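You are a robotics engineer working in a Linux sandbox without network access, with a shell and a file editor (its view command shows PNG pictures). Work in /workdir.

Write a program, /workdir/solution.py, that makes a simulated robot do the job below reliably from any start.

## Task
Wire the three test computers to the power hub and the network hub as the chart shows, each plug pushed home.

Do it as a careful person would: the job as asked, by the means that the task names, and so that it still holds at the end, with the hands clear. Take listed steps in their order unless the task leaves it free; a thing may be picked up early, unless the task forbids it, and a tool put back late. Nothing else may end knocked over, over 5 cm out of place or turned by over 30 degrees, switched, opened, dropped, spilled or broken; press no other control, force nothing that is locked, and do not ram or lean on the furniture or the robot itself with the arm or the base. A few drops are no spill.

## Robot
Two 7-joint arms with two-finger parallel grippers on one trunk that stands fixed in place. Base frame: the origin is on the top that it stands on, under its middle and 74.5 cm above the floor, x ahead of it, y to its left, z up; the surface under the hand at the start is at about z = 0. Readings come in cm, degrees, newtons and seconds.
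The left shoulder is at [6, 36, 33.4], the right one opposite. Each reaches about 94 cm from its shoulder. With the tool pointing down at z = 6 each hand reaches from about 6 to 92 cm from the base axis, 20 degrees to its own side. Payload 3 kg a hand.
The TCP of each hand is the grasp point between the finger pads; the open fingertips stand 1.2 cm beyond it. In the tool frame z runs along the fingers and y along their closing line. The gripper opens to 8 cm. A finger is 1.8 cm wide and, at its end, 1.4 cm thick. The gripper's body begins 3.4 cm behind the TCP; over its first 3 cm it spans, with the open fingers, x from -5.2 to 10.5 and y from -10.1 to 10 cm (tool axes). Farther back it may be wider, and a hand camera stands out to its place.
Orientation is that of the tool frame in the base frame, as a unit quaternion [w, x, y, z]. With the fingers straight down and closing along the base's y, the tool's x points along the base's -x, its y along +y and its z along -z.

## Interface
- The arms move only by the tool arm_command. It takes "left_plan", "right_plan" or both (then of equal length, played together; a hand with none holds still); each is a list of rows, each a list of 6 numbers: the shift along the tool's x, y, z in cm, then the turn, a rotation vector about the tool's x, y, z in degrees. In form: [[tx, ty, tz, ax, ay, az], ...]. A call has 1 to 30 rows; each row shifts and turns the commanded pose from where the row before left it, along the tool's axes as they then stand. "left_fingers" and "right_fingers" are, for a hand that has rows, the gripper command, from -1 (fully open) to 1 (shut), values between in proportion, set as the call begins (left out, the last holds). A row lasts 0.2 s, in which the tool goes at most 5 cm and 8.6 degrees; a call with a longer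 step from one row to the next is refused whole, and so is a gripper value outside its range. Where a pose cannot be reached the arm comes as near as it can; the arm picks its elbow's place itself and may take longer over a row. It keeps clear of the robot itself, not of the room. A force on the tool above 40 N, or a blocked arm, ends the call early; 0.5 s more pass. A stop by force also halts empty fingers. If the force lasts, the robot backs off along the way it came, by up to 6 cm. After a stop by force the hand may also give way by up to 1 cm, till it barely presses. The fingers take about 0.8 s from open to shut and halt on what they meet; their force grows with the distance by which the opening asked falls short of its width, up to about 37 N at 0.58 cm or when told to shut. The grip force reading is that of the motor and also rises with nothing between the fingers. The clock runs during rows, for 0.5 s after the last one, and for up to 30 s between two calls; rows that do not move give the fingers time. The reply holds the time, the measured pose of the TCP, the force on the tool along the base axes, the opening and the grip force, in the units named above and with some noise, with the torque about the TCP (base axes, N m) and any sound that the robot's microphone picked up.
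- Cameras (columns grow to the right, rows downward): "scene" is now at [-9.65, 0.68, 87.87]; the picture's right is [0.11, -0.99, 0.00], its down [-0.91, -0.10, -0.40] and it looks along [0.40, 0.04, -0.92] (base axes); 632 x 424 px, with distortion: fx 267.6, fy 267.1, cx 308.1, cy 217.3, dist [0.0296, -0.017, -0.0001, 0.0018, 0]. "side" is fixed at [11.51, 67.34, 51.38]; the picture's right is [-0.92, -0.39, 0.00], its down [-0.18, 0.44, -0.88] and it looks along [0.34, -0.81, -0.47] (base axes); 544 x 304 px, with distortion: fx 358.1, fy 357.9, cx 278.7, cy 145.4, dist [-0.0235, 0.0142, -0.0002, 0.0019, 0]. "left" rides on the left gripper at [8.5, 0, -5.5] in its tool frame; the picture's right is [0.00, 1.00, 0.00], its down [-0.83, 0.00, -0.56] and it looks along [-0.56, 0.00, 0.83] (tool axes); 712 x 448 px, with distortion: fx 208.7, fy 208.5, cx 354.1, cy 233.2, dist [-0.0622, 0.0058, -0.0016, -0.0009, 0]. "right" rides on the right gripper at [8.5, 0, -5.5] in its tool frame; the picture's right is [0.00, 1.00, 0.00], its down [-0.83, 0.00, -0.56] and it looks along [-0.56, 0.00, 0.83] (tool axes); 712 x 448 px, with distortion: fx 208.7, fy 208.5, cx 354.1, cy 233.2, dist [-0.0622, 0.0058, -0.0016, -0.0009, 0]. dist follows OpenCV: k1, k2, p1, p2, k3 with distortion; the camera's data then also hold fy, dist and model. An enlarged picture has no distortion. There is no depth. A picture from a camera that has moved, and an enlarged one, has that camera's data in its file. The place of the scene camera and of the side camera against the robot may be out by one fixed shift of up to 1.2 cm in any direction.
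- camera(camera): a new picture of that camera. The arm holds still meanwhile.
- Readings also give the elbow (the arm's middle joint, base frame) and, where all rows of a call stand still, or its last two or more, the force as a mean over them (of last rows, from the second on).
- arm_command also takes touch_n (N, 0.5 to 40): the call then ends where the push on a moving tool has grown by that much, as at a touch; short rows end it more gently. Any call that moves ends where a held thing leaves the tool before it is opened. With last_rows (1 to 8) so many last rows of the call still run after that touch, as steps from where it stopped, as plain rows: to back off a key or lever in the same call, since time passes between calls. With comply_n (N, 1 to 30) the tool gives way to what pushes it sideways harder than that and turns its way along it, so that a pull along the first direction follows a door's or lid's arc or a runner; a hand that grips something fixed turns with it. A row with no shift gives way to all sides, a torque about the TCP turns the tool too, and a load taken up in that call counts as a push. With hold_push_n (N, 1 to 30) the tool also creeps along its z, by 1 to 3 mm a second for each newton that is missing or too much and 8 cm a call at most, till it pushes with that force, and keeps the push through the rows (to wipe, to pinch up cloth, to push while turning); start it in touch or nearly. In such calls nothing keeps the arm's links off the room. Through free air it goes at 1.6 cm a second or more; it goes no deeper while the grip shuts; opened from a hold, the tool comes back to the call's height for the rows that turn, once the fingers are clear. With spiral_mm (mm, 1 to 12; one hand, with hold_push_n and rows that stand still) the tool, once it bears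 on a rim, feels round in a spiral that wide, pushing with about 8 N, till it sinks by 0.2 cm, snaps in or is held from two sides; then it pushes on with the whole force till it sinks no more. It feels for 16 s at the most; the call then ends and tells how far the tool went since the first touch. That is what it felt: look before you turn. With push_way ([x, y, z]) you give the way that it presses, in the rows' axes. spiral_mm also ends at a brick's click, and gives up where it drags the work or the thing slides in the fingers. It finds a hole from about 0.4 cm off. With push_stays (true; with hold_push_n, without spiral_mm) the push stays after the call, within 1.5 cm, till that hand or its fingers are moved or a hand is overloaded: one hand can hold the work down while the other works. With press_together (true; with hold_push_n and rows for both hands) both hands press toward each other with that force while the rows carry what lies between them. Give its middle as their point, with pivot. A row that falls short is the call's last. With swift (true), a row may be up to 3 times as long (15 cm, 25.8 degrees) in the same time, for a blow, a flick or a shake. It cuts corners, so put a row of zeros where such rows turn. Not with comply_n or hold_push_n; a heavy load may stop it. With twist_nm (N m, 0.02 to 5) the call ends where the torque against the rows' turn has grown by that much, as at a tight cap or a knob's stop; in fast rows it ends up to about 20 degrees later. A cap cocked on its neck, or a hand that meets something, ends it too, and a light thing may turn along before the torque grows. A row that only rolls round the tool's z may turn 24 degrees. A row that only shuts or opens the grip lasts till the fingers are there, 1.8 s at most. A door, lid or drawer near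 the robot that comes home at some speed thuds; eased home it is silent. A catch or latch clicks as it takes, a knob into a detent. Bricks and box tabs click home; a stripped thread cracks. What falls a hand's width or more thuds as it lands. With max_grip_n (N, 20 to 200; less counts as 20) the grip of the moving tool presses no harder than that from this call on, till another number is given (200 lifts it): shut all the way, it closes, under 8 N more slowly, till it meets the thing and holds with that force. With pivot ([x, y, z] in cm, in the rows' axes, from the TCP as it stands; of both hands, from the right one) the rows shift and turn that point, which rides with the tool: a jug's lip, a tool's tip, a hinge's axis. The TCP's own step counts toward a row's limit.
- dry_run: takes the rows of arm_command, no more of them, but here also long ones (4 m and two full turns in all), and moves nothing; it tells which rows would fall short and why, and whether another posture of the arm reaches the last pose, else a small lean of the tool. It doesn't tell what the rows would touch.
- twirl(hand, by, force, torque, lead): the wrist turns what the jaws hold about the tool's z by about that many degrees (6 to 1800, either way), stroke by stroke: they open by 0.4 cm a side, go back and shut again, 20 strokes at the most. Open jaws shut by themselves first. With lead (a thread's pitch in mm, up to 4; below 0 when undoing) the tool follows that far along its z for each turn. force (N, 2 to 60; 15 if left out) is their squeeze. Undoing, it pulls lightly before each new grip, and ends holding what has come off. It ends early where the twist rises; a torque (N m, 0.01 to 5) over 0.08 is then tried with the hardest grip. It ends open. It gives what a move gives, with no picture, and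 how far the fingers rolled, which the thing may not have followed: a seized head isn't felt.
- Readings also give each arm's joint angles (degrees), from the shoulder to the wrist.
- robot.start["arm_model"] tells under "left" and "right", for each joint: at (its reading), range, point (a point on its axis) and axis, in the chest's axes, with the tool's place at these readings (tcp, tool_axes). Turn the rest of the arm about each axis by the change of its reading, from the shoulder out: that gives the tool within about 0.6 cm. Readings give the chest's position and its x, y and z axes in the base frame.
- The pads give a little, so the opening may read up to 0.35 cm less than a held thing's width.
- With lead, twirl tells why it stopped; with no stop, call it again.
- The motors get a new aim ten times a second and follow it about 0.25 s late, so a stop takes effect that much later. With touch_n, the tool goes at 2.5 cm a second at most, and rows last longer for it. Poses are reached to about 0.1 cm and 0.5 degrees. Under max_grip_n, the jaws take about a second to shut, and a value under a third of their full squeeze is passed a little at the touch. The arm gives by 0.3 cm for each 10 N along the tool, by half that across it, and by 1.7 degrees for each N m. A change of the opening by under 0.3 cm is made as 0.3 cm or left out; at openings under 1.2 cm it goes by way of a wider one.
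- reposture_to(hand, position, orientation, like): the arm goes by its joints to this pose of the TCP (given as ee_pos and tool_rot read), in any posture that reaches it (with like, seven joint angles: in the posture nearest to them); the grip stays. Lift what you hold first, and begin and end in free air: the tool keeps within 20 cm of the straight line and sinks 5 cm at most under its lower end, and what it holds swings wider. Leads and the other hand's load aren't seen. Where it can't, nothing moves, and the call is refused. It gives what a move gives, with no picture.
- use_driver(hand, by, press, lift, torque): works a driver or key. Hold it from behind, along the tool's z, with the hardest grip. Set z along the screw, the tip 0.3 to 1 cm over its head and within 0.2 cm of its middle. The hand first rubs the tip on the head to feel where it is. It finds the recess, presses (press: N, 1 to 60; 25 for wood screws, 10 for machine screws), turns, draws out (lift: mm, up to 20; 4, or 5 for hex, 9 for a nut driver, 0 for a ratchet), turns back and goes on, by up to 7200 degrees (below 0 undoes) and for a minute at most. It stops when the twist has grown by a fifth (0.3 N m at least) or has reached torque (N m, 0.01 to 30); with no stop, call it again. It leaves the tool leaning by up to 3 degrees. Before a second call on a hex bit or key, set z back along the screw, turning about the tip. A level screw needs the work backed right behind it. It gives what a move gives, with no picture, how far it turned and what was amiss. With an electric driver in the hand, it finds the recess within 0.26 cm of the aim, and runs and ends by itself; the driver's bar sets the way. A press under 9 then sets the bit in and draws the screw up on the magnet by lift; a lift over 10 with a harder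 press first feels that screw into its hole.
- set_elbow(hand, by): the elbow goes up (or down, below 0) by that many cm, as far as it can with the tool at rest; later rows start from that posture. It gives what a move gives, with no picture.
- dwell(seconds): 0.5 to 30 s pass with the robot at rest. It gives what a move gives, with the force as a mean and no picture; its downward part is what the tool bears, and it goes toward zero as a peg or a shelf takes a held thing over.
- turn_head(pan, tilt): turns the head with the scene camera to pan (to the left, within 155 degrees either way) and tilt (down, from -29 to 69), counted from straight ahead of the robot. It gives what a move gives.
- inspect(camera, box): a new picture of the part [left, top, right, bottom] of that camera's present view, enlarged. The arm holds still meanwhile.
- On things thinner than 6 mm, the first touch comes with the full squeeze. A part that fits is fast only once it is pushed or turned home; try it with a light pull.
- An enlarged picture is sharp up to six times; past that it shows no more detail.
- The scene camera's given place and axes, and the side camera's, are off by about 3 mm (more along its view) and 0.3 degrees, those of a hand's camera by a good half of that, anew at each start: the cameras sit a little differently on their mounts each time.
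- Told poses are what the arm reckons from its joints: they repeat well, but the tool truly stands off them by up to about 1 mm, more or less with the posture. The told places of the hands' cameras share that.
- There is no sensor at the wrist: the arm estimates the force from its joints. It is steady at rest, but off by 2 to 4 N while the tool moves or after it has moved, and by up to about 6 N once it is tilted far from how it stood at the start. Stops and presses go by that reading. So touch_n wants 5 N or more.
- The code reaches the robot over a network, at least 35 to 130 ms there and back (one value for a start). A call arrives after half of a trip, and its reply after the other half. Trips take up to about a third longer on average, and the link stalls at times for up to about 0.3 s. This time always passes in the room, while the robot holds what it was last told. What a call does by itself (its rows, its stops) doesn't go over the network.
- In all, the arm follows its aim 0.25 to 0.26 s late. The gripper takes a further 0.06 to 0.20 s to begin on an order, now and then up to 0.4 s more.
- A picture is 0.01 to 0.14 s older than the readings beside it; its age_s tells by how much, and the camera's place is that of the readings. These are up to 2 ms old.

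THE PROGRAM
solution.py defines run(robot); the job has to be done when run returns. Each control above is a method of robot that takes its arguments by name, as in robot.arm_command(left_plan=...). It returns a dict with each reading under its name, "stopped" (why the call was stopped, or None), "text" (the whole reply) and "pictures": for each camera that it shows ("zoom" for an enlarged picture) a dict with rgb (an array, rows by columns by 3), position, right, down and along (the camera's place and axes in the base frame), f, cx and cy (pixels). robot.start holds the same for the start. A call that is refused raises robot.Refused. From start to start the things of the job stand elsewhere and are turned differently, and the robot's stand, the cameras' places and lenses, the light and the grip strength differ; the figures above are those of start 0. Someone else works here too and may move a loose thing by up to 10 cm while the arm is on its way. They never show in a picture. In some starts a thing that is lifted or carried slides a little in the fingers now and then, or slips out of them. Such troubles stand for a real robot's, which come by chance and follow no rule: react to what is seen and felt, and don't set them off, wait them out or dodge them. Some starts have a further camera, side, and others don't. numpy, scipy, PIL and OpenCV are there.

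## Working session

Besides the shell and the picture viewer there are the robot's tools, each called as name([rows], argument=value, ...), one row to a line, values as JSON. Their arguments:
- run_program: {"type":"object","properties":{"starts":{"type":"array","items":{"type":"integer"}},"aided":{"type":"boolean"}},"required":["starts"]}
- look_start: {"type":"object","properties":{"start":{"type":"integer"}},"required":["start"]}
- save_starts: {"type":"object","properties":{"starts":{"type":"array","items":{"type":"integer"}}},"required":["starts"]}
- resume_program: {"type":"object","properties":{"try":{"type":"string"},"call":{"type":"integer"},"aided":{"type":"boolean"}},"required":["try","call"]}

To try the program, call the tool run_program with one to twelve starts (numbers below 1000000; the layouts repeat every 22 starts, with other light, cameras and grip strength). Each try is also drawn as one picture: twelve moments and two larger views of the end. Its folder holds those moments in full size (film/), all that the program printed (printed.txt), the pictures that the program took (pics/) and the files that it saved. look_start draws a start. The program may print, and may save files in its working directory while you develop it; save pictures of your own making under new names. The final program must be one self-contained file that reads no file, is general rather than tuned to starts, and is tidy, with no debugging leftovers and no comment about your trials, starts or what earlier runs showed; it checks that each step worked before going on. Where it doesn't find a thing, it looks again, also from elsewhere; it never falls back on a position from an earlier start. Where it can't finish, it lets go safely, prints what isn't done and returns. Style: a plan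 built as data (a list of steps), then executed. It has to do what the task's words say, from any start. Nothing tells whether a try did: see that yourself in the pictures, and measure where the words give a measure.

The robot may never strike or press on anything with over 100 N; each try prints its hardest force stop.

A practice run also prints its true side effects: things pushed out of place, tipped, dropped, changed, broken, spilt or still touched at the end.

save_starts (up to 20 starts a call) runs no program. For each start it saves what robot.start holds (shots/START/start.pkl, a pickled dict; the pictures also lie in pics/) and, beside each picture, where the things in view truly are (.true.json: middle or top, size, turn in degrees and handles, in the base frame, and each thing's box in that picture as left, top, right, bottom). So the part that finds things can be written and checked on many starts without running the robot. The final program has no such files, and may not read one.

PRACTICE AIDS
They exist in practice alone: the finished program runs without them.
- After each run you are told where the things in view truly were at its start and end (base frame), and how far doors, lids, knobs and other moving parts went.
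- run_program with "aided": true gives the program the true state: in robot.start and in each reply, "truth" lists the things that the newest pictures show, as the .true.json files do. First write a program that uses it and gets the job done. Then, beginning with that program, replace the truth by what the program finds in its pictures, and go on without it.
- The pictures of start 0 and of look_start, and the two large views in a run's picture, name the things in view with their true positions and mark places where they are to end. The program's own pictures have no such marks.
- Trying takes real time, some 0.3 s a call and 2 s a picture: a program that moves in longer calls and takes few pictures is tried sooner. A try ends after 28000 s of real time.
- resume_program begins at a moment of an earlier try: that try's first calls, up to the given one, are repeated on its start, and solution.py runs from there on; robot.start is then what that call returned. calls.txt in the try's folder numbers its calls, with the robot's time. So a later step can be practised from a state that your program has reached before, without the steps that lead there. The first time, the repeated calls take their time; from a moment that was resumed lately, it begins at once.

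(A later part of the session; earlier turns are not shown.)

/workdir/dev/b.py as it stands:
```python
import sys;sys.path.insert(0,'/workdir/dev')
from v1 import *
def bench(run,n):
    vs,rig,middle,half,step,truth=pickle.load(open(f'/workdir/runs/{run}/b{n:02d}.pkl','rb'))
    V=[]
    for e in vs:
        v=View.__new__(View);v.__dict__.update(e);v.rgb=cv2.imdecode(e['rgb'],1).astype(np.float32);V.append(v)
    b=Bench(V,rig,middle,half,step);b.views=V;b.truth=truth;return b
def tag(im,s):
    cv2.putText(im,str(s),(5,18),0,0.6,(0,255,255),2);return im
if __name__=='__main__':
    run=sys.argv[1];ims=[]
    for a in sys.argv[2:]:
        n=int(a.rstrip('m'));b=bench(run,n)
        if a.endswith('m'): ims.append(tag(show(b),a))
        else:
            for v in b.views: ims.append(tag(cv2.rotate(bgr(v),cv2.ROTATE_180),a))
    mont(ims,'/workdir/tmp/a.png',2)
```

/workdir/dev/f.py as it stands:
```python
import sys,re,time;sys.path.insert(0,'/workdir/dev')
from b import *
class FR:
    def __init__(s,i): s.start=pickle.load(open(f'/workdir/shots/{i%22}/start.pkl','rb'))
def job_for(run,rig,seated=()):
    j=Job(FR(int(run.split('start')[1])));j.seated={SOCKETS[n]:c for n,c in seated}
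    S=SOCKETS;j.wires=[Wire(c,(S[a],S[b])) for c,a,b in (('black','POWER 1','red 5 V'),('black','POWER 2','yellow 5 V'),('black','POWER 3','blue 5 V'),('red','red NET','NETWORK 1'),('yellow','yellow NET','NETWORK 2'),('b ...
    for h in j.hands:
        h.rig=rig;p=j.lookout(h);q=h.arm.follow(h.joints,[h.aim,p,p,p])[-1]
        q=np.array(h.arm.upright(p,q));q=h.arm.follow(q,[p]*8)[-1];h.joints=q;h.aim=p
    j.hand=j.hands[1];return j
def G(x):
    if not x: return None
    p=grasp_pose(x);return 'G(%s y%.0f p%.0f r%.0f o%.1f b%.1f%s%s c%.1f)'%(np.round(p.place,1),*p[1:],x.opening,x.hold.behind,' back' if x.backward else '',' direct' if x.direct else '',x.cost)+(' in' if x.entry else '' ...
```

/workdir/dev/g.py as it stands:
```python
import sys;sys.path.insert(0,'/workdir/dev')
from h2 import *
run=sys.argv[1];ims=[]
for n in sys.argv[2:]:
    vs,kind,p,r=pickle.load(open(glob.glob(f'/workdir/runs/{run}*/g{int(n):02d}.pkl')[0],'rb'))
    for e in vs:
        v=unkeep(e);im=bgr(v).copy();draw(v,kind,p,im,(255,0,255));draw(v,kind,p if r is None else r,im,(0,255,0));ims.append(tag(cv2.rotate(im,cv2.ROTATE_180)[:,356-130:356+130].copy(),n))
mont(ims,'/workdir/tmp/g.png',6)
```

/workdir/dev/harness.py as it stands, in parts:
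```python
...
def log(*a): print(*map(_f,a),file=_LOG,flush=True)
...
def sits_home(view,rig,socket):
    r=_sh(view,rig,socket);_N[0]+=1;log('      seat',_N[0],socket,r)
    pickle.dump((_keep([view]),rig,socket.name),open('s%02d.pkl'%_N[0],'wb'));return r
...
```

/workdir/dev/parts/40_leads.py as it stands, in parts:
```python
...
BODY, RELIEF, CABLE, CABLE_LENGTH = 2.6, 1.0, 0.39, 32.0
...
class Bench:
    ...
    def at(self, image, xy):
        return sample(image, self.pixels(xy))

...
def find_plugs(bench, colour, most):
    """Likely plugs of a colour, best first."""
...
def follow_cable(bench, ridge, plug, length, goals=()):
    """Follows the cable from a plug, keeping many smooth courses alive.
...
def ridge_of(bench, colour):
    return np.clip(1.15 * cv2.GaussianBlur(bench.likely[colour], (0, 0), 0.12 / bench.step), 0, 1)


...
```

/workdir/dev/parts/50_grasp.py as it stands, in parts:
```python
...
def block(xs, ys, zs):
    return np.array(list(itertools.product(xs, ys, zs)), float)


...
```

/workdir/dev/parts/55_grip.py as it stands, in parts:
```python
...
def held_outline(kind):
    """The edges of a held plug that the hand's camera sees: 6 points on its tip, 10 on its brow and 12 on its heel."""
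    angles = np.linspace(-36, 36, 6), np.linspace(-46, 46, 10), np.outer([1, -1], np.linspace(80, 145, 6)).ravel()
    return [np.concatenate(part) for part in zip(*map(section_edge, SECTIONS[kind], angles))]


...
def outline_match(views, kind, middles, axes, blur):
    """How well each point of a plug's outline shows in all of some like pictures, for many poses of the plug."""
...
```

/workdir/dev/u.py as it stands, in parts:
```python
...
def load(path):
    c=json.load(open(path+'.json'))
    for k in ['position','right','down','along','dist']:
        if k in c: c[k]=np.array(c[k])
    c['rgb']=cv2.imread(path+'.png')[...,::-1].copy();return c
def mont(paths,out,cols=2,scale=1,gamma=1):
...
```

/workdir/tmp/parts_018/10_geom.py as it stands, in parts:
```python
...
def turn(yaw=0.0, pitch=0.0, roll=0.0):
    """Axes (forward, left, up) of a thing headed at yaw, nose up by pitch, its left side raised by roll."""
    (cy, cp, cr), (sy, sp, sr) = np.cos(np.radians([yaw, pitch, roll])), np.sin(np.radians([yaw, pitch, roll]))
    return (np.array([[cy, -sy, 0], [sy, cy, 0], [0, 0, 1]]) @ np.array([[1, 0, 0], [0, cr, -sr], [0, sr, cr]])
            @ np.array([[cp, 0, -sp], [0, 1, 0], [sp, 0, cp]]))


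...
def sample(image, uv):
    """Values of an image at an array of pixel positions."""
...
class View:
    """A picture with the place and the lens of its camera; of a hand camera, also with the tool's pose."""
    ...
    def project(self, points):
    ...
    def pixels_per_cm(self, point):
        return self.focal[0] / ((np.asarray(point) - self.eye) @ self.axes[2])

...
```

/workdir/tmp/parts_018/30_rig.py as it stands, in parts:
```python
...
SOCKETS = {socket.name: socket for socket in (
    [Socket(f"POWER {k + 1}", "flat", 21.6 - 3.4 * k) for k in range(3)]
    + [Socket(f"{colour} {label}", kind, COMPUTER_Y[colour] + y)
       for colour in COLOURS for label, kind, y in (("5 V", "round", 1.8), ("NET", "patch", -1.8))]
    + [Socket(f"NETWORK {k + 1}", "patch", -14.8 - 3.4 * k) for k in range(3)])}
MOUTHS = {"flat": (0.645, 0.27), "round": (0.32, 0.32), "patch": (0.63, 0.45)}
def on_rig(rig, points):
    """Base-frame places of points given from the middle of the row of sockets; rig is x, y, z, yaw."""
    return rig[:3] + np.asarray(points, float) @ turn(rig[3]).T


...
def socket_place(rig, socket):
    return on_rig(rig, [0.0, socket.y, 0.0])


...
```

View /workdir/tmp/a.png

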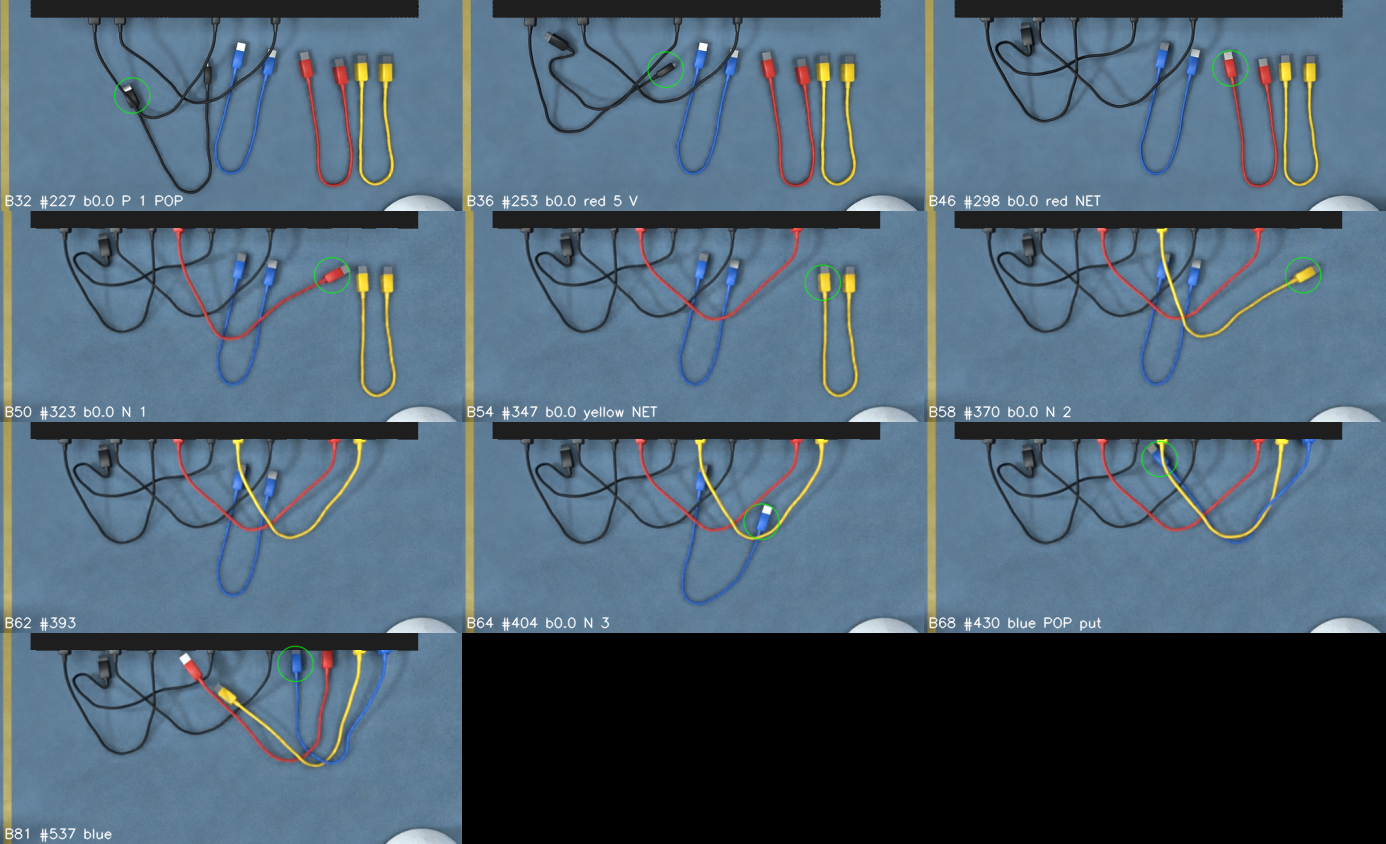

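```bash
cd /workdir; cat > tmp/t3.py <<'EOF'
import sys;sys.path.insert(0,'/workdir/dev')
from f import *
ims=[]
for n in (9,26):
    b=bench('020_start22',n)
    P=find_plugs(b,'black',14)
    print(n,[(np.round(p.xy,1).tolist(),round(p.yaw),round(p.score,2),round(p.width,2)) for p in P])
    ims.append(cv2.resize(cv2.cvtColor((b.maps['black']*255).astype(np.uint8),cv2.COLOR_GRAY2BGR)[40:330,80:480],None,fx=1.6,fy=1.6))
    ims.append(cv2.resize(np.clip(b.rgb*np.array([95,125,150])*1.4,0,255).astype(np.uint8)[40:330,80:480,::-1].copy(),None,fx=1.6,fy=1.6))
mont(ims,'/workdir/tmp/a.png',2)
EOF
python tmp/t3.py
```

```text
9 [([32.1, 8.1], 4, 0.92, np.float64(1.24)), ([30.8, -0.5], -3, 0.91, np.float64(1.32)), ([31.4, 15.2], -16, 0.85, np.float64(0.71)), ([32.8, 19.5], -17, 0.88, np.float64(1.13)), ([4.4, -0.4], -84, 0.81, np.float64(0.9)), ([31.1, 4.7], 10, 0.88, np.float64(0.86)), ([31.0, -4.6], 3, 0.77, np.float64(0.9)), ([4.3, 1.6], 88, 0.51, np.float64(0.53)), ([18.6, 32.9], 91, 0.35, np.float64(1.38))]
26 [([4.6, -0.8], -86, 0.72, np.float64(0.54)), ([31.7, -0.5], -4, 0.66, np.float64(1.27)), ([31.0, -4.5], 2, 0.7, np.float64(0.89)), ([4.5, 1.2], 89, 0.6, np.float64(0.43)), ([29.0, -0.9], -22, 0.53, np.float64(0.22))]
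```

View /workdir/tmp/a.png

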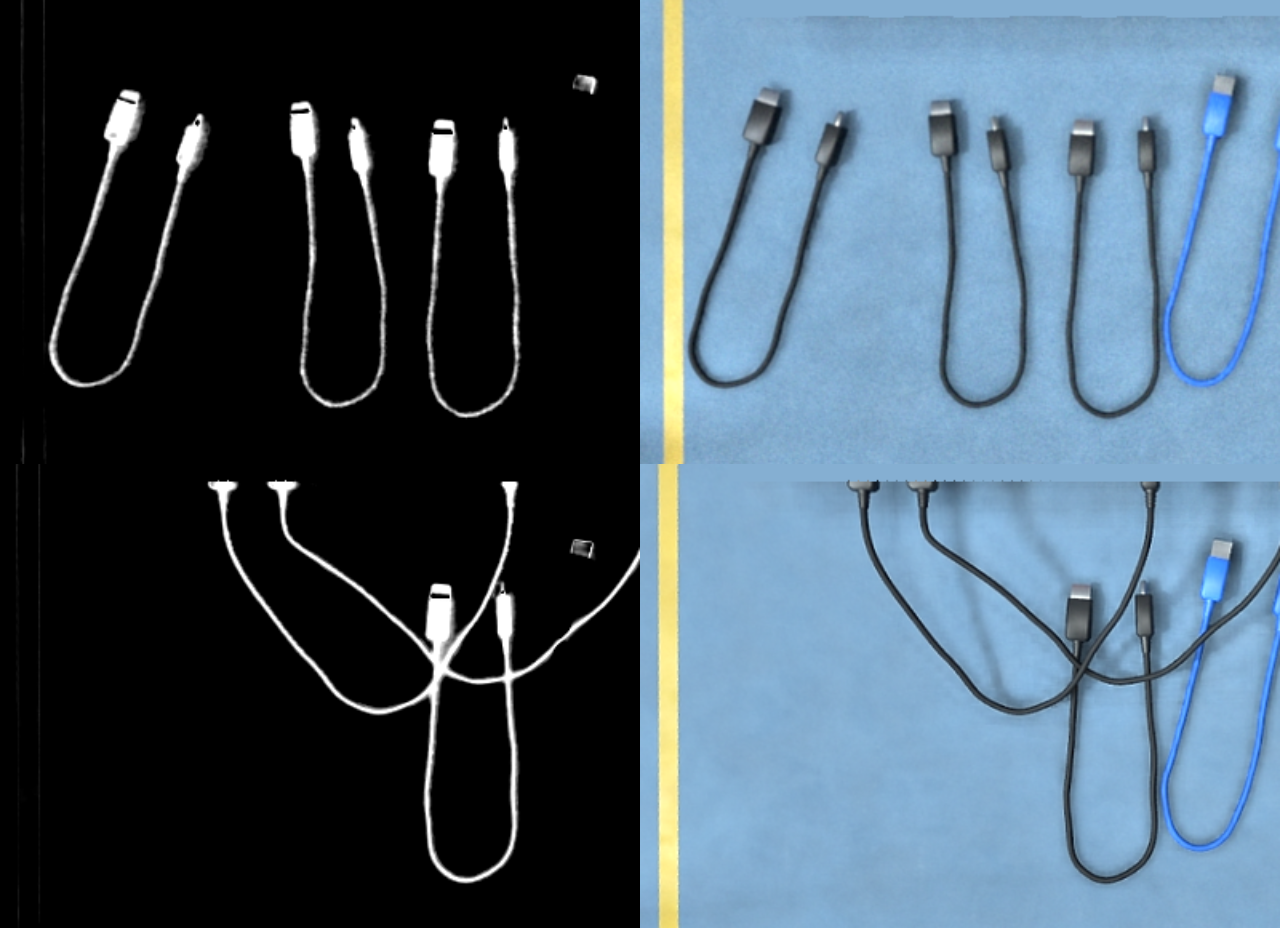

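```bash
cd /workdir; cat > tmp/t3.py <<'EOF'
import sys;sys.path.insert(0,'/workdir/dev')
from f import *
for run,n in (('020_start22',1),('020_start22',9),('020_start22',26),('019_start50',1),('016_start2',1),('013_start4',1)):
  b=bench(run,n)
  for col in ('black','red','blue','yellow'):
    P=[p for p in find_plugs(b,col,10) if p.score>.6];r=ridge_of(b,col);out=[]
    for p in P:
        c,A=follow_cable(b,r,p,CABLE_LENGTH+5,[q for q in P if q is not p])
        if A:
            q=min(A,key=lambda q:A[q][0]);c=A[q][1]
            out.append((round(p.xy[1]),round(q.xy[1]),round(A[q][0],1),(len(c)-1)/2,round(float((1-b.at(r,c)).sum()),1)))
    print(run,n,col,out)
EOF
python tmp/t3.py
```

```text
020_start22 1 black [(8, 5, 26.2, 31.5, 23.8), (-1, -4, 26.4, 32.0, 24.2), (19, 15, 17.5, 31.0, 15.0), (15, 19, 17.3, 31.0, 14.7), (0, -4, 5389.3, 25.5, 21.0), (5, 8, 26.0, 31.5, 23.7), (-4, -1, 26.5, 32.0, 24.4)]
020_start22 1 red [(-19, -24, 2.3, 32.0, 0.5), (-24, -19, 2.1, 32.0, 0.5)]
020_start22 1 blue [(-14, -9, 1.9, 31.0, 0.1), (-9, -14, 2.0, 31.0, 0.1)]
020_start22 1 yellow [(-28, -32, 1.9, 31.5, 0.2), (-32, -28, 1.9, 31.5, 0.3), (25, -28, 8997.6, 30.5, 9.6)]
020_start22 9 black [(8, 5, 24.4, 31.5, 21.9), (-1, -5, 24.2, 31.0, 21.6), (15, 19, 18.4, 31.0, 15.9), (19, 15, 18.4, 31.0, 15.6), (0, 15, 3439.8, 25.5, 21.1), (5, 8, 24.2, 31.5, 21.8), (-5, -1, 24.6, 31.0, 21.7)]
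020_start22 9 red [(-24, -19, 2.0, 32.0, 0.4), (-19, -24, 2.1, 32.0, 0.4)]
020_start22 9 blue [(-13, -9, 1.8, 31.0, 0.1), (-9, -13, 1.9, 31.0, 0.1)]
020_start22 9 yellow [(-27, -31, 2.0, 31.0, 0.2), (-31, -27, 2.0, 31.0, 0.1), (25, 25, 0.5, 33.0, 0.0), (25, 25, 0.5, 33.0, 0.0)]
020_start22 26 black [(-1, 0, 5584.5, 25.5, 21.1), (0, -5, 9.5, 32.0, 7.8), (-5, 0, 9.0, 32.0, 7.7)]
020_start22 26 red [(-19, -24, 2.2, 32.0, 0.4), (-24, -19, 2.1, 32.0, 0.4)]
020_start22 26 blue [(-13, -9, 2.7, 31.0, 0.6), (-9, -13, 2.4, 31.0, 0.7)]
020_start22 26 yellow [(-27, -31, 2.1, 31.0, 0.2), (-31, -27, 2.1, 31.0, 0.2), (25, -27, 11674.3, 25.5, 0.1)]
019_start50 1 black [(-1, -5, 10.0, 31.0, 7.6), (4, 8, 9.9, 31.0, 7.5), (8, 4, 9.7, 31.0, 7.5), (15, 20, 4.8, 31.0, 2.8), (20, 15, 4.9, 31.0, 2.8), (-5, -1, 10.0, 31.5, 7.6)]
019_start50 1 red [(-20, -24, 2.5, 32.0, 0.9), (-24, -20, 2.3, 32.0, 0.9)]
019_start50 1 blue [(-10, -14, 3.5, 31.0, 1.5), (-14, -10, 3.4, 31.0, 1.7)]
019_start50 1 yellow [(-32, -37, 2.5, 31.0, 0.4), (-37, -32, 2.4, 31.0, 0.3)]
016_start2 1 black [(1, -3, 13.4, 31.0, 10.9), (20, 24, 7.1, 31.5, 4.9), (8, 12, 10.7, 31.5, 8.4), (-3, 1, 13.2, 31.5, 10.8), (12, 8, 10.4, 31.5, 8.3), (0, 20, 3197.4, 25.5, 21.2), (24, 20, 7.4, 31.5, 5.4)]
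016_start2 1 red [(-23, -18, 2.1, 32.0, 0.7), (-18, -23, 2.2, 32.0, 0.7)]
016_start2 1 blue [(-8, -13, 2.0, 31.0, 0.2), (-13, -8, 2.1, 31.0, 0.3)]
016_start2 1 yellow [(-34, -38, 1.8, 31.5, 0.4), (-38, -34, 1.8, 31.5, 0.2), (25, 25, 4386.3, 25.5, 17.5), (25, 25, 114.1, 26.0, 11.8), (25, 25, 419.4, 25.5, 6.5), (25, 25, 4254.1, 25.5, 14.1)]
013_start4 1 black [(-10, -6, 8.0, 31.0, 5.4), (11, 16, 8.1, 31.0, 5.7), (-6, -10, 7.8, 31.5, 5.4), (1, 6, 5.4, 31.0, 3.2), (16, 11, 7.8, 31.0, 5.5), (6, 1, 5.4, 31.0, 3.1)]
013_start4 1 red [(-29, -24, 2.4, 32.0, 0.9), (-24, -29, 2.4, 32.0, 0.8)]
013_start4 1 blue [(-19, -15, 2.3, 31.0, 0.3), (-15, -19, 2.1, 31.0, 0.1)]
013_start4 1 yellow [(-36, -41, 2.4, 31.0, 0.4), (-41, -36, 2.0, 31.0, 0.2), (20, -36, 9741.9, 26.5, 14.0)]
```

```bash
cd /workdir; ls runs/020_start22 | head -100 | tr '\n' ' '; sed -n '56,68p' runs/020_start22/calls.txt | cut -c1-260; python dev/g.py 020 35 17
```

```text
b01.pkl b02.pkl b03.pkl b04.pkl b05.pkl b06.pkl b07.pkl b08.pkl b09.pkl b10.pkl b11.pkl b12.pkl b14.pkl b15.pkl b16.pkl b18.pkl b19.pkl b20.pkl b22.pkl b23.pkl b24.pkl b26.pkl b27.pkl b28.pkl b29.pkl b30.pkl b31.pkl b32.pkl b33.pkl b34.pkl b36.pkl b37.pkl b38.pkl b46.pkl b47.pkl b48.pkl b50.pkl b51.pkl b52.pkl b54.pkl b55.pkl b56.pkl b58.pkl b59.pkl b60.pkl b62.pkl b63.pkl b64.pkl b65.pkl b66.pkl b68.pkl b69.pkl b70.pkl b81.pkl b82.pkl calls.txt film film.png g13.pkl g17.pkl g21.pkl g25.pkl g35.pkl g39.pkl g49.pkl g53.pkl g57.pkl g61.pkl g67.pkl log.txt pics printed.txt s40.pkl s41.pkl s42.pkl s43.pkl s44.pkl s45.pkl s71.pkl s72.pkl s73.pkl s74.pkl s75.pkl s76.pkl s77.pkl s78.pkl s79.pkl s80.pkl solution.py 56 123.6 s inspect
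57 125.0 s arm_command
58 128.2 s arm_command
59 129.8 s arm_command
60 131.4 s arm_command
61 133.0 s arm_command
62 134.2 s arm_command
63 137.1 s arm_command
64 138.8 s arm_command
65 142.0 s reposture_to
66 142.1 s inspect
67 142.3 s inspect
68 153.6 s arm_command
```

View /workdir/tmp/g.png

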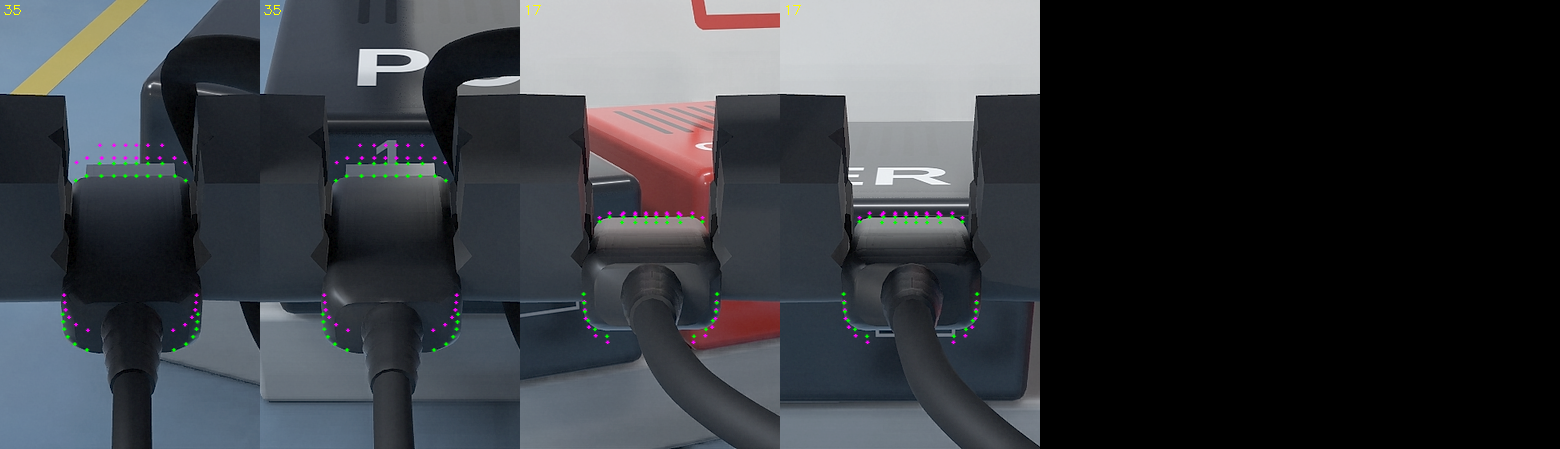

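```bash
cd /workdir; cat > dev/e.py <<'EOF'
import sys,glob;sys.path.insert(0,'/workdir/dev')
from b import *
def seat(f):
    vs,rig,name=pickle.load(open(f,'rb'));V=[]
    for e in vs:
        v=View.__new__(View);v.__dict__.update(e);v.rgb=cv2.imdecode(e['rgb'],1).astype(np.float32);V.append(v)
    return V,rig,SOCKETS[name]
if __name__=='__main__':
  ims=[]
  for pat in sys.argv[1:]:
    for f in sorted(glob.glob(f'/workdir/runs/{pat}*/s[0-9]*.pkl')):
        V,rig,s=seat(f);v=V[0];p=on_rig(rig,[-1.6,s.y,0]);c=v.project(p);r=2.6*v.pixels_per_cm(p);k=110/r
        M=np.array([[-k,0,110+c[0]*k],[0,-k,110+c[1]*k]])
        im=cv2.warpAffine(bgr(v),M,(220,220),flags=cv2.INTER_CUBIC)
        pts,_=held_outline(s.kind)
        for u in v.project(on_rig(rig,pts[6:]+[-BODY/2,s.y,0])): cv2.circle(im,tuple(np.int32(M@[*u,1])),1,(0,255,0),-1)
        cv2.putText(im,f[-7:-4]+' '+str(sits_home(v,rig,s)),(3,14),0,0.5,(0,255,255),1);ims.append(im)
  mont(ims,'/workdir/tmp/a.png',6)
EOF
python dev/e.py 020; ls runs/*/s[0-9]*.pkl | wc -l; cat dev/parts/30_rig.py | head -40
```

```text
37

# ------------------------------------------------------------------ the rig

COLOURS = ("red", "yellow", "blue")
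SOCKET_Z, BOX_TOP, RIG_HALF = 4.1, 6.2, 24.5
COMPUTER_Y = {"red": 8.0, "yellow": 0.0, "blue": -8.0}
Socket = namedtuple("Socket", "name kind y")
SOCKETS = {socket.name: socket for socket in (
    [Socket(f"POWER {k + 1}", "flat", 21.6 - 3.4 * k) for k in range(3)]
    + [Socket(f"{colour} {label}", kind, COMPUTER_Y[colour] + y)
       for colour in COLOURS for label, kind, y in (("5 V", "round", 1.8), ("NET", "patch", -1.8))]
    + [Socket(f"NETWORK {k + 1}", "patch", -14.8 - 3.4 * k) for k in range(3)])}
MOUTHS = {"flat": (0.645, 0.27), "round": (0.32, 0.32), "patch": (0.63, 0.45)}


def on_rig(rig, points):
    """Base-frame places of points given from the middle of the row of sockets; rig is x, y, z, yaw."""
    return rig[:3] + np.asarray(points, float) @ turn(rig[3]).T


def in_rig(rig, points):
    return (np.asarray(points, float) - rig[:3]) @ turn(rig[3])


def socket_place(rig, socket):
    return on_rig(rig, [0.0, socket.y, 0.0])


def rim(socket):
    """Points on the inner edge of a socket's pale rim, with their tangents and outward directions."""
    half_y, half_z = MOUTHS[socket.kind]
    if socket.kind == "round":
        angle = np.radians(np.arange(0, 360, 15))
        outward = np.stack([0 * angle, np.cos(angle), np.sin(angle)], 1)
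        points = half_y * outward
    else:
        sides = [(segment([0, -0.85 * half_y, s * half_z], [0, 0.85 * half_y, s * half_z], 7)[0], [0, 0, s])
                 for s in (-1, 1)]
        sides += [(segment([0, s * half_y, -0.7 * half_z], [0, s * half_y, 0.7 * half_z], 5)[0], [0, s, 0])
                  for s in (-1, 1)]
```

View /workdir/tmp/a.png

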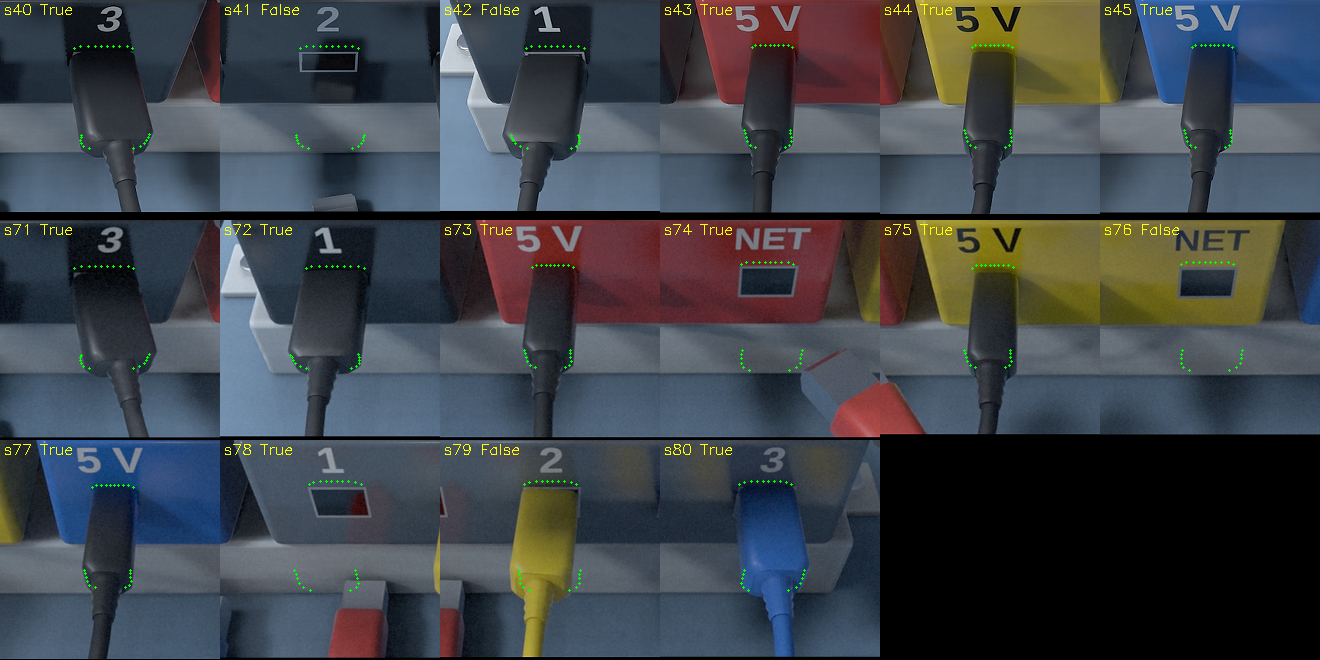

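```bash
cd /workdir; cat > tmp/t4.py <<'EOF'
import sys,glob;sys.path.insert(0,'/workdir/dev')
from e import *
for f in sorted(glob.glob('/workdir/runs/*/s[0-9]*.pkl')):
    V,rig,socket=seat(f);view=V[0]
    outs, sides, _ = block(np.arange(-0.1, 1.6, 0.03), np.linspace(-0.06, 0.06, 5), [0.0]).T
    middles = on_rig(rig, np.stack([-BODY / 2 - outs, socket.y + sides, 0 * outs], 1))
    m = outline_match([view], socket.kind, middles, turn(rig[3]), 0.02)
    k=np.argmax(m[:,6:].mean(1))
    h=sample(view.rgb,view.project(on_rig(rig,block([-2.2,-2.0],socket.y+np.array([-.25,0,.25]),[0.45])))).mean(0)
    print(f[14:17],f[-7:-4],socket.name.ljust(11),'out %.2f all %.2f brow %.2f heel %.2f %.2f'%(outs[k],m[k,6:].mean(),m[k,6:16].mean(),m[k,16:22].mean(),m[k,22:].mean()),np.round(h))
EOF
python tmp/t4.py; python dev/e.py 018 019
```

```text
019 100 POWER 2     out 0.14 all 0.68 brow 0.86 heel 0.49 0.58 [24. 26. 31.]
019 101 POWER 3     out -0.04 all 0.54 brow 0.51 heel 0.64 0.50 [33. 34. 39.]
019 102 POWER 1     out 0.14 all 0.68 brow 0.61 heel 0.77 0.70 [50. 51. 56.]
019 103 red 5 V     out -0.04 all 0.67 brow 0.76 heel 0.55 0.64 [31. 32. 36.]
019 104 yellow NET  out 0.05 all 0.66 brow 0.52 heel 0.84 0.70 [165. 137.  27.]
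019 105 blue NET    out -0.01 all 0.68 brow 0.60 heel 0.77 0.73 [ 33.  76. 155.]
019 106 blue 5 V    out -0.07 all 0.68 brow 0.75 heel 0.64 0.61 [30. 32. 36.]
019 107 NETWORK 1   out 0.08 all 0.52 brow 0.66 heel 0.56 0.23 [150.  45.  43.]
019 108 NETWORK 3   out 0.02 all 0.64 brow 0.65 heel 0.65 0.60 [ 29.  67. 138.]
019 109 NETWORK 2   out 0.05 all 0.71 brow 0.66 heel 0.83 0.66 [143. 118.  25.]
019 s43 POWER 2     out -0.01 all 0.61 brow 0.39 heel 0.77 0.83 [27. 28. 33.]
019 s44 red NET     out 0.08 all 0.48 brow 0.82 heel 0.17 0.24 [107. 111. 117.]
019 s45 yellow 5 V  out 0.05 all 0.77 brow 0.77 heel 0.69 0.85 [34. 36. 39.]
019 s46 NETWORK 1   out 0.08 all 0.46 brow 0.78 heel 0.23 0.17 [170.  55.  52.]
019 s47 NETWORK 3   out -0.01 all 0.66 brow 0.73 heel 0.66 0.53 [ 32.  73. 148.]
019 s57 POWER 2     out 0.11 all 0.37 brow 0.58 heel 0.18 0.21 [27. 29. 34.]
019 s58 POWER 3     out -0.07 all 0.50 brow 0.42 heel 0.57 0.57 [32. 34. 38.]
019 s59 yellow 5 V  out 0.29 all 0.31 brow 0.56 heel 0.13 0.08 [129. 134. 141.]
019 s60 blue NET    out -0.04 all 0.71 brow 0.62 heel 0.79 0.78 [ 31.  72. 148.]
019 s61 NETWORK 1   out 0.17 all 0.51 brow 0.79 heel 0.18 0.37 [145.  44.  41.]
019 s62 NETWORK 3   out 0.02 all 0.64 brow 0.67 heel 0.65 0.58 [ 28.  65. 133.]
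020 s40 POWER 3     out 0.14 all 0.56 brow 0.38 heel 0.65 0.75 [24. 28. 32.]
020 s41 POWER 2     out 0.86 all 0.51 brow 0.70 heel 0.25 0.47 [74. 85. 96.]
020 s42 POWER 1     out 0.26 all 0.80 brow 0.85 heel 0.69 0.83 [34. 37. 43.]
020 s43 red 5 V     out -0.01 all 0.69 brow 0.68 heel 0.58 0.81 [20. 23. 26.]
020 s44 yellow 5 V  out 0.20 all 0.70 brow 0.74 heel 0.66 0.68 [21. 23. 27.]
020 s45 blue 5 V    out -0.01 all 0.68 brow 0.69 heel 0.47 0.86 [23. 25. 29.]
020 s71 POWER 3     out 0.20 all 0.47 brow 0.40 heel 0.35 0.70 [21. 24. 31.]
020 s72 POWER 1     out 0.11 all 0.66 brow 0.54 heel 0.76 0.75 [32. 36. 42.]
020 s73 red 5 V     out 0.02 all 0.67 brow 0.63 heel 0.61 0.82 [21. 23. 29.]
020 s74 red NET     out 0.11 all 0.47 brow 0.80 heel 0.19 0.21 [50. 59. 67.]
020 s75 yellow 5 V  out 0.20 all 0.61 brow 0.68 heel 0.63 0.46 [22. 25. 29.]
020 s76 yellow NET  out 1.13 all 0.48 brow 0.70 heel 0.24 0.37 [58. 66. 74.]
020 s77 blue 5 V    out 0.05 all 0.68 brow 0.62 heel 0.68 0.78 [18. 21. 26.]
020 s78 NETWORK 1   out 0.23 all 0.43 brow 0.81 heel 0.17 0.06 [75. 81. 89.]
020 s79 NETWORK 2   out 0.26 all 0.42 brow 0.73 heel 0.28 0.03 [97. 87. 19.]
020 s80 NETWORK 3   out 0.05 all 0.59 brow 0.60 heel 0.68 0.50 [ 17.  50. 113.]
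```

View /workdir/tmp/a.png

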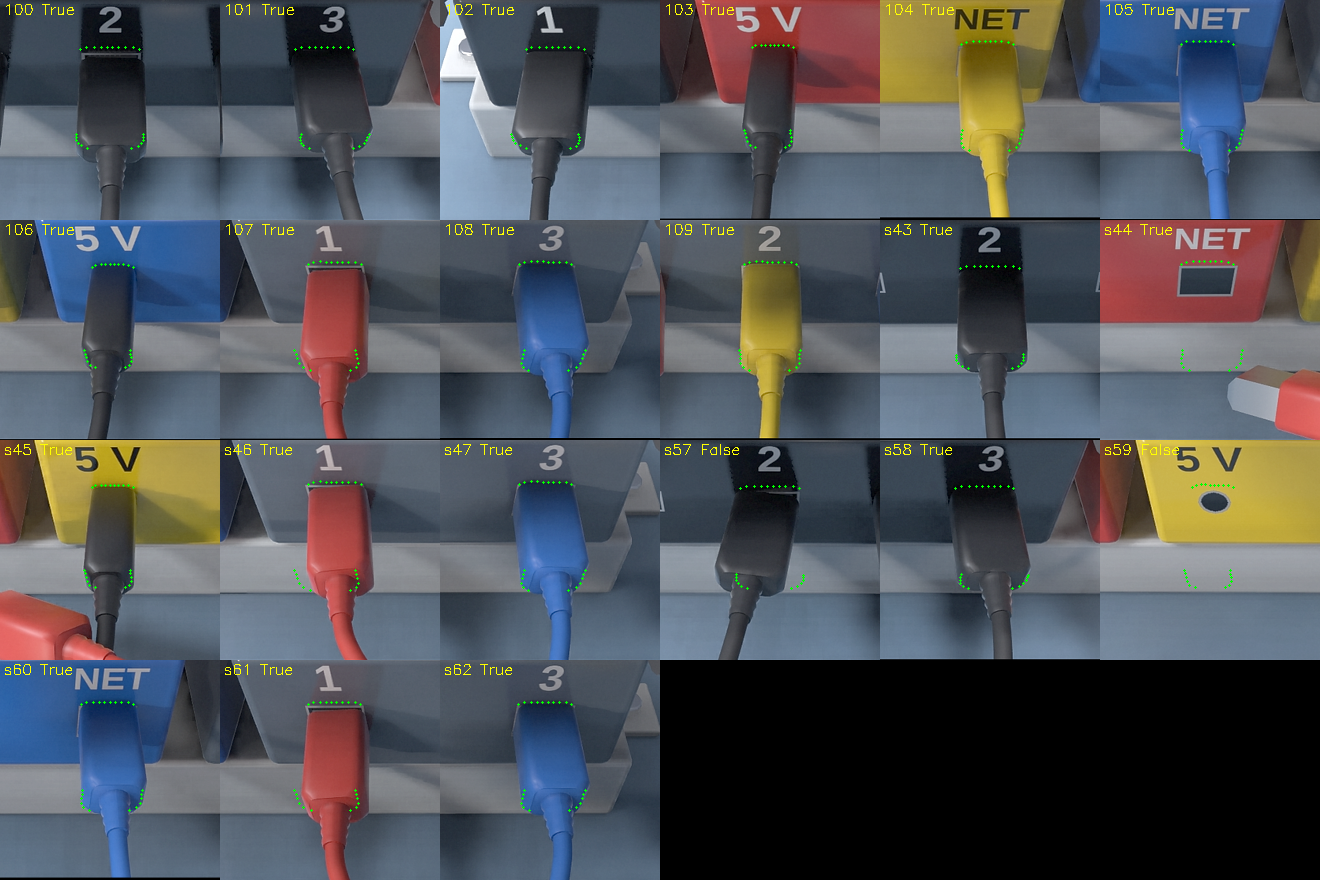

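```bash
cd /workdir; cat > tmp/t4.py <<'EOF'
import sys,glob;sys.path.insert(0,'/workdir/dev')
from e import *
R=[]
for f in sorted(glob.glob('/workdir/runs/*/s[0-9]*.pkl')):
    V,rig,socket=seat(f);view=V[0]
    half,top=MOUTHS[socket.kind]
    g=np.log(cv2.GaussianBlur(view.rgb,(0,0),0.015*view.pixels_per_cm(socket_place(rig,socket))).min(-1)+8)
    ys=np.linspace(-0.6,0.6,5)*half*(0.5 if socket.kind=='round' else 1)
    zs=top+np.arange(-0.2,0.31,0.02)
    P=sample(g,view.project(on_rig(rig,block([0.0],socket.y+ys,zs)))).reshape(5,-1).mean(0)
    r=(P[6:-6]-np.maximum(P[:-12],P[12:]))
    R.append((r.max(),f[14:17],f[-7:-4],socket.name,zs[6+r.argmax()]-top))
for r in sorted(R): print('%.2f %s %s %s %.2f'%r)
EOF
python tmp/t4.py
```

```text
-0.07 019 105 blue NET -0.04
-0.07 019 s60 blue NET 0.08
-0.06 020 s75 yellow 5 V -0.06
-0.06 019 s45 yellow 5 V -0.08
-0.06 020 s44 yellow 5 V -0.06
-0.04 020 s45 blue 5 V -0.08
-0.03 019 103 red 5 V 0.14
-0.03 020 s80 NETWORK 3 -0.02
-0.02 020 s77 blue 5 V -0.00
-0.02 019 109 NETWORK 2 -0.06
-0.02 020 s71 POWER 3 -0.04
-0.01 019 102 POWER 1 0.04
-0.01 019 104 yellow NET -0.08
-0.01 019 s47 NETWORK 3 -0.08
-0.00 019 s62 NETWORK 3 -0.08
0.01 020 s40 POWER 3 -0.02
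0.01 019 s43 POWER 2 0.02
0.01 019 108 NETWORK 3 -0.00
0.01 019 106 blue 5 V 0.16
0.01 020 s43 red 5 V 0.14
0.02 020 s73 red 5 V 0.16
0.02 020 s72 POWER 1 -0.04
0.03 019 s58 POWER 3 0.18
0.03 019 101 POWER 3 0.10
0.39 019 s61 NETWORK 1 0.08
0.40 019 s46 NETWORK 1 0.08
0.43 020 s78 NETWORK 1 0.02
0.45 020 s76 yellow NET 0.02
0.49 019 107 NETWORK 1 0.06
0.55 020 s79 NETWORK 2 -0.00
0.69 019 s57 POWER 2 0.08
0.71 019 s44 red NET 0.06
0.74 019 s59 yellow 5 V 0.02
0.88 020 s74 red NET 0.06
1.13 019 100 POWER 2 0.02
1.28 020 s42 POWER 1 0.04
1.39 020 s41 POWER 2 0.04
```

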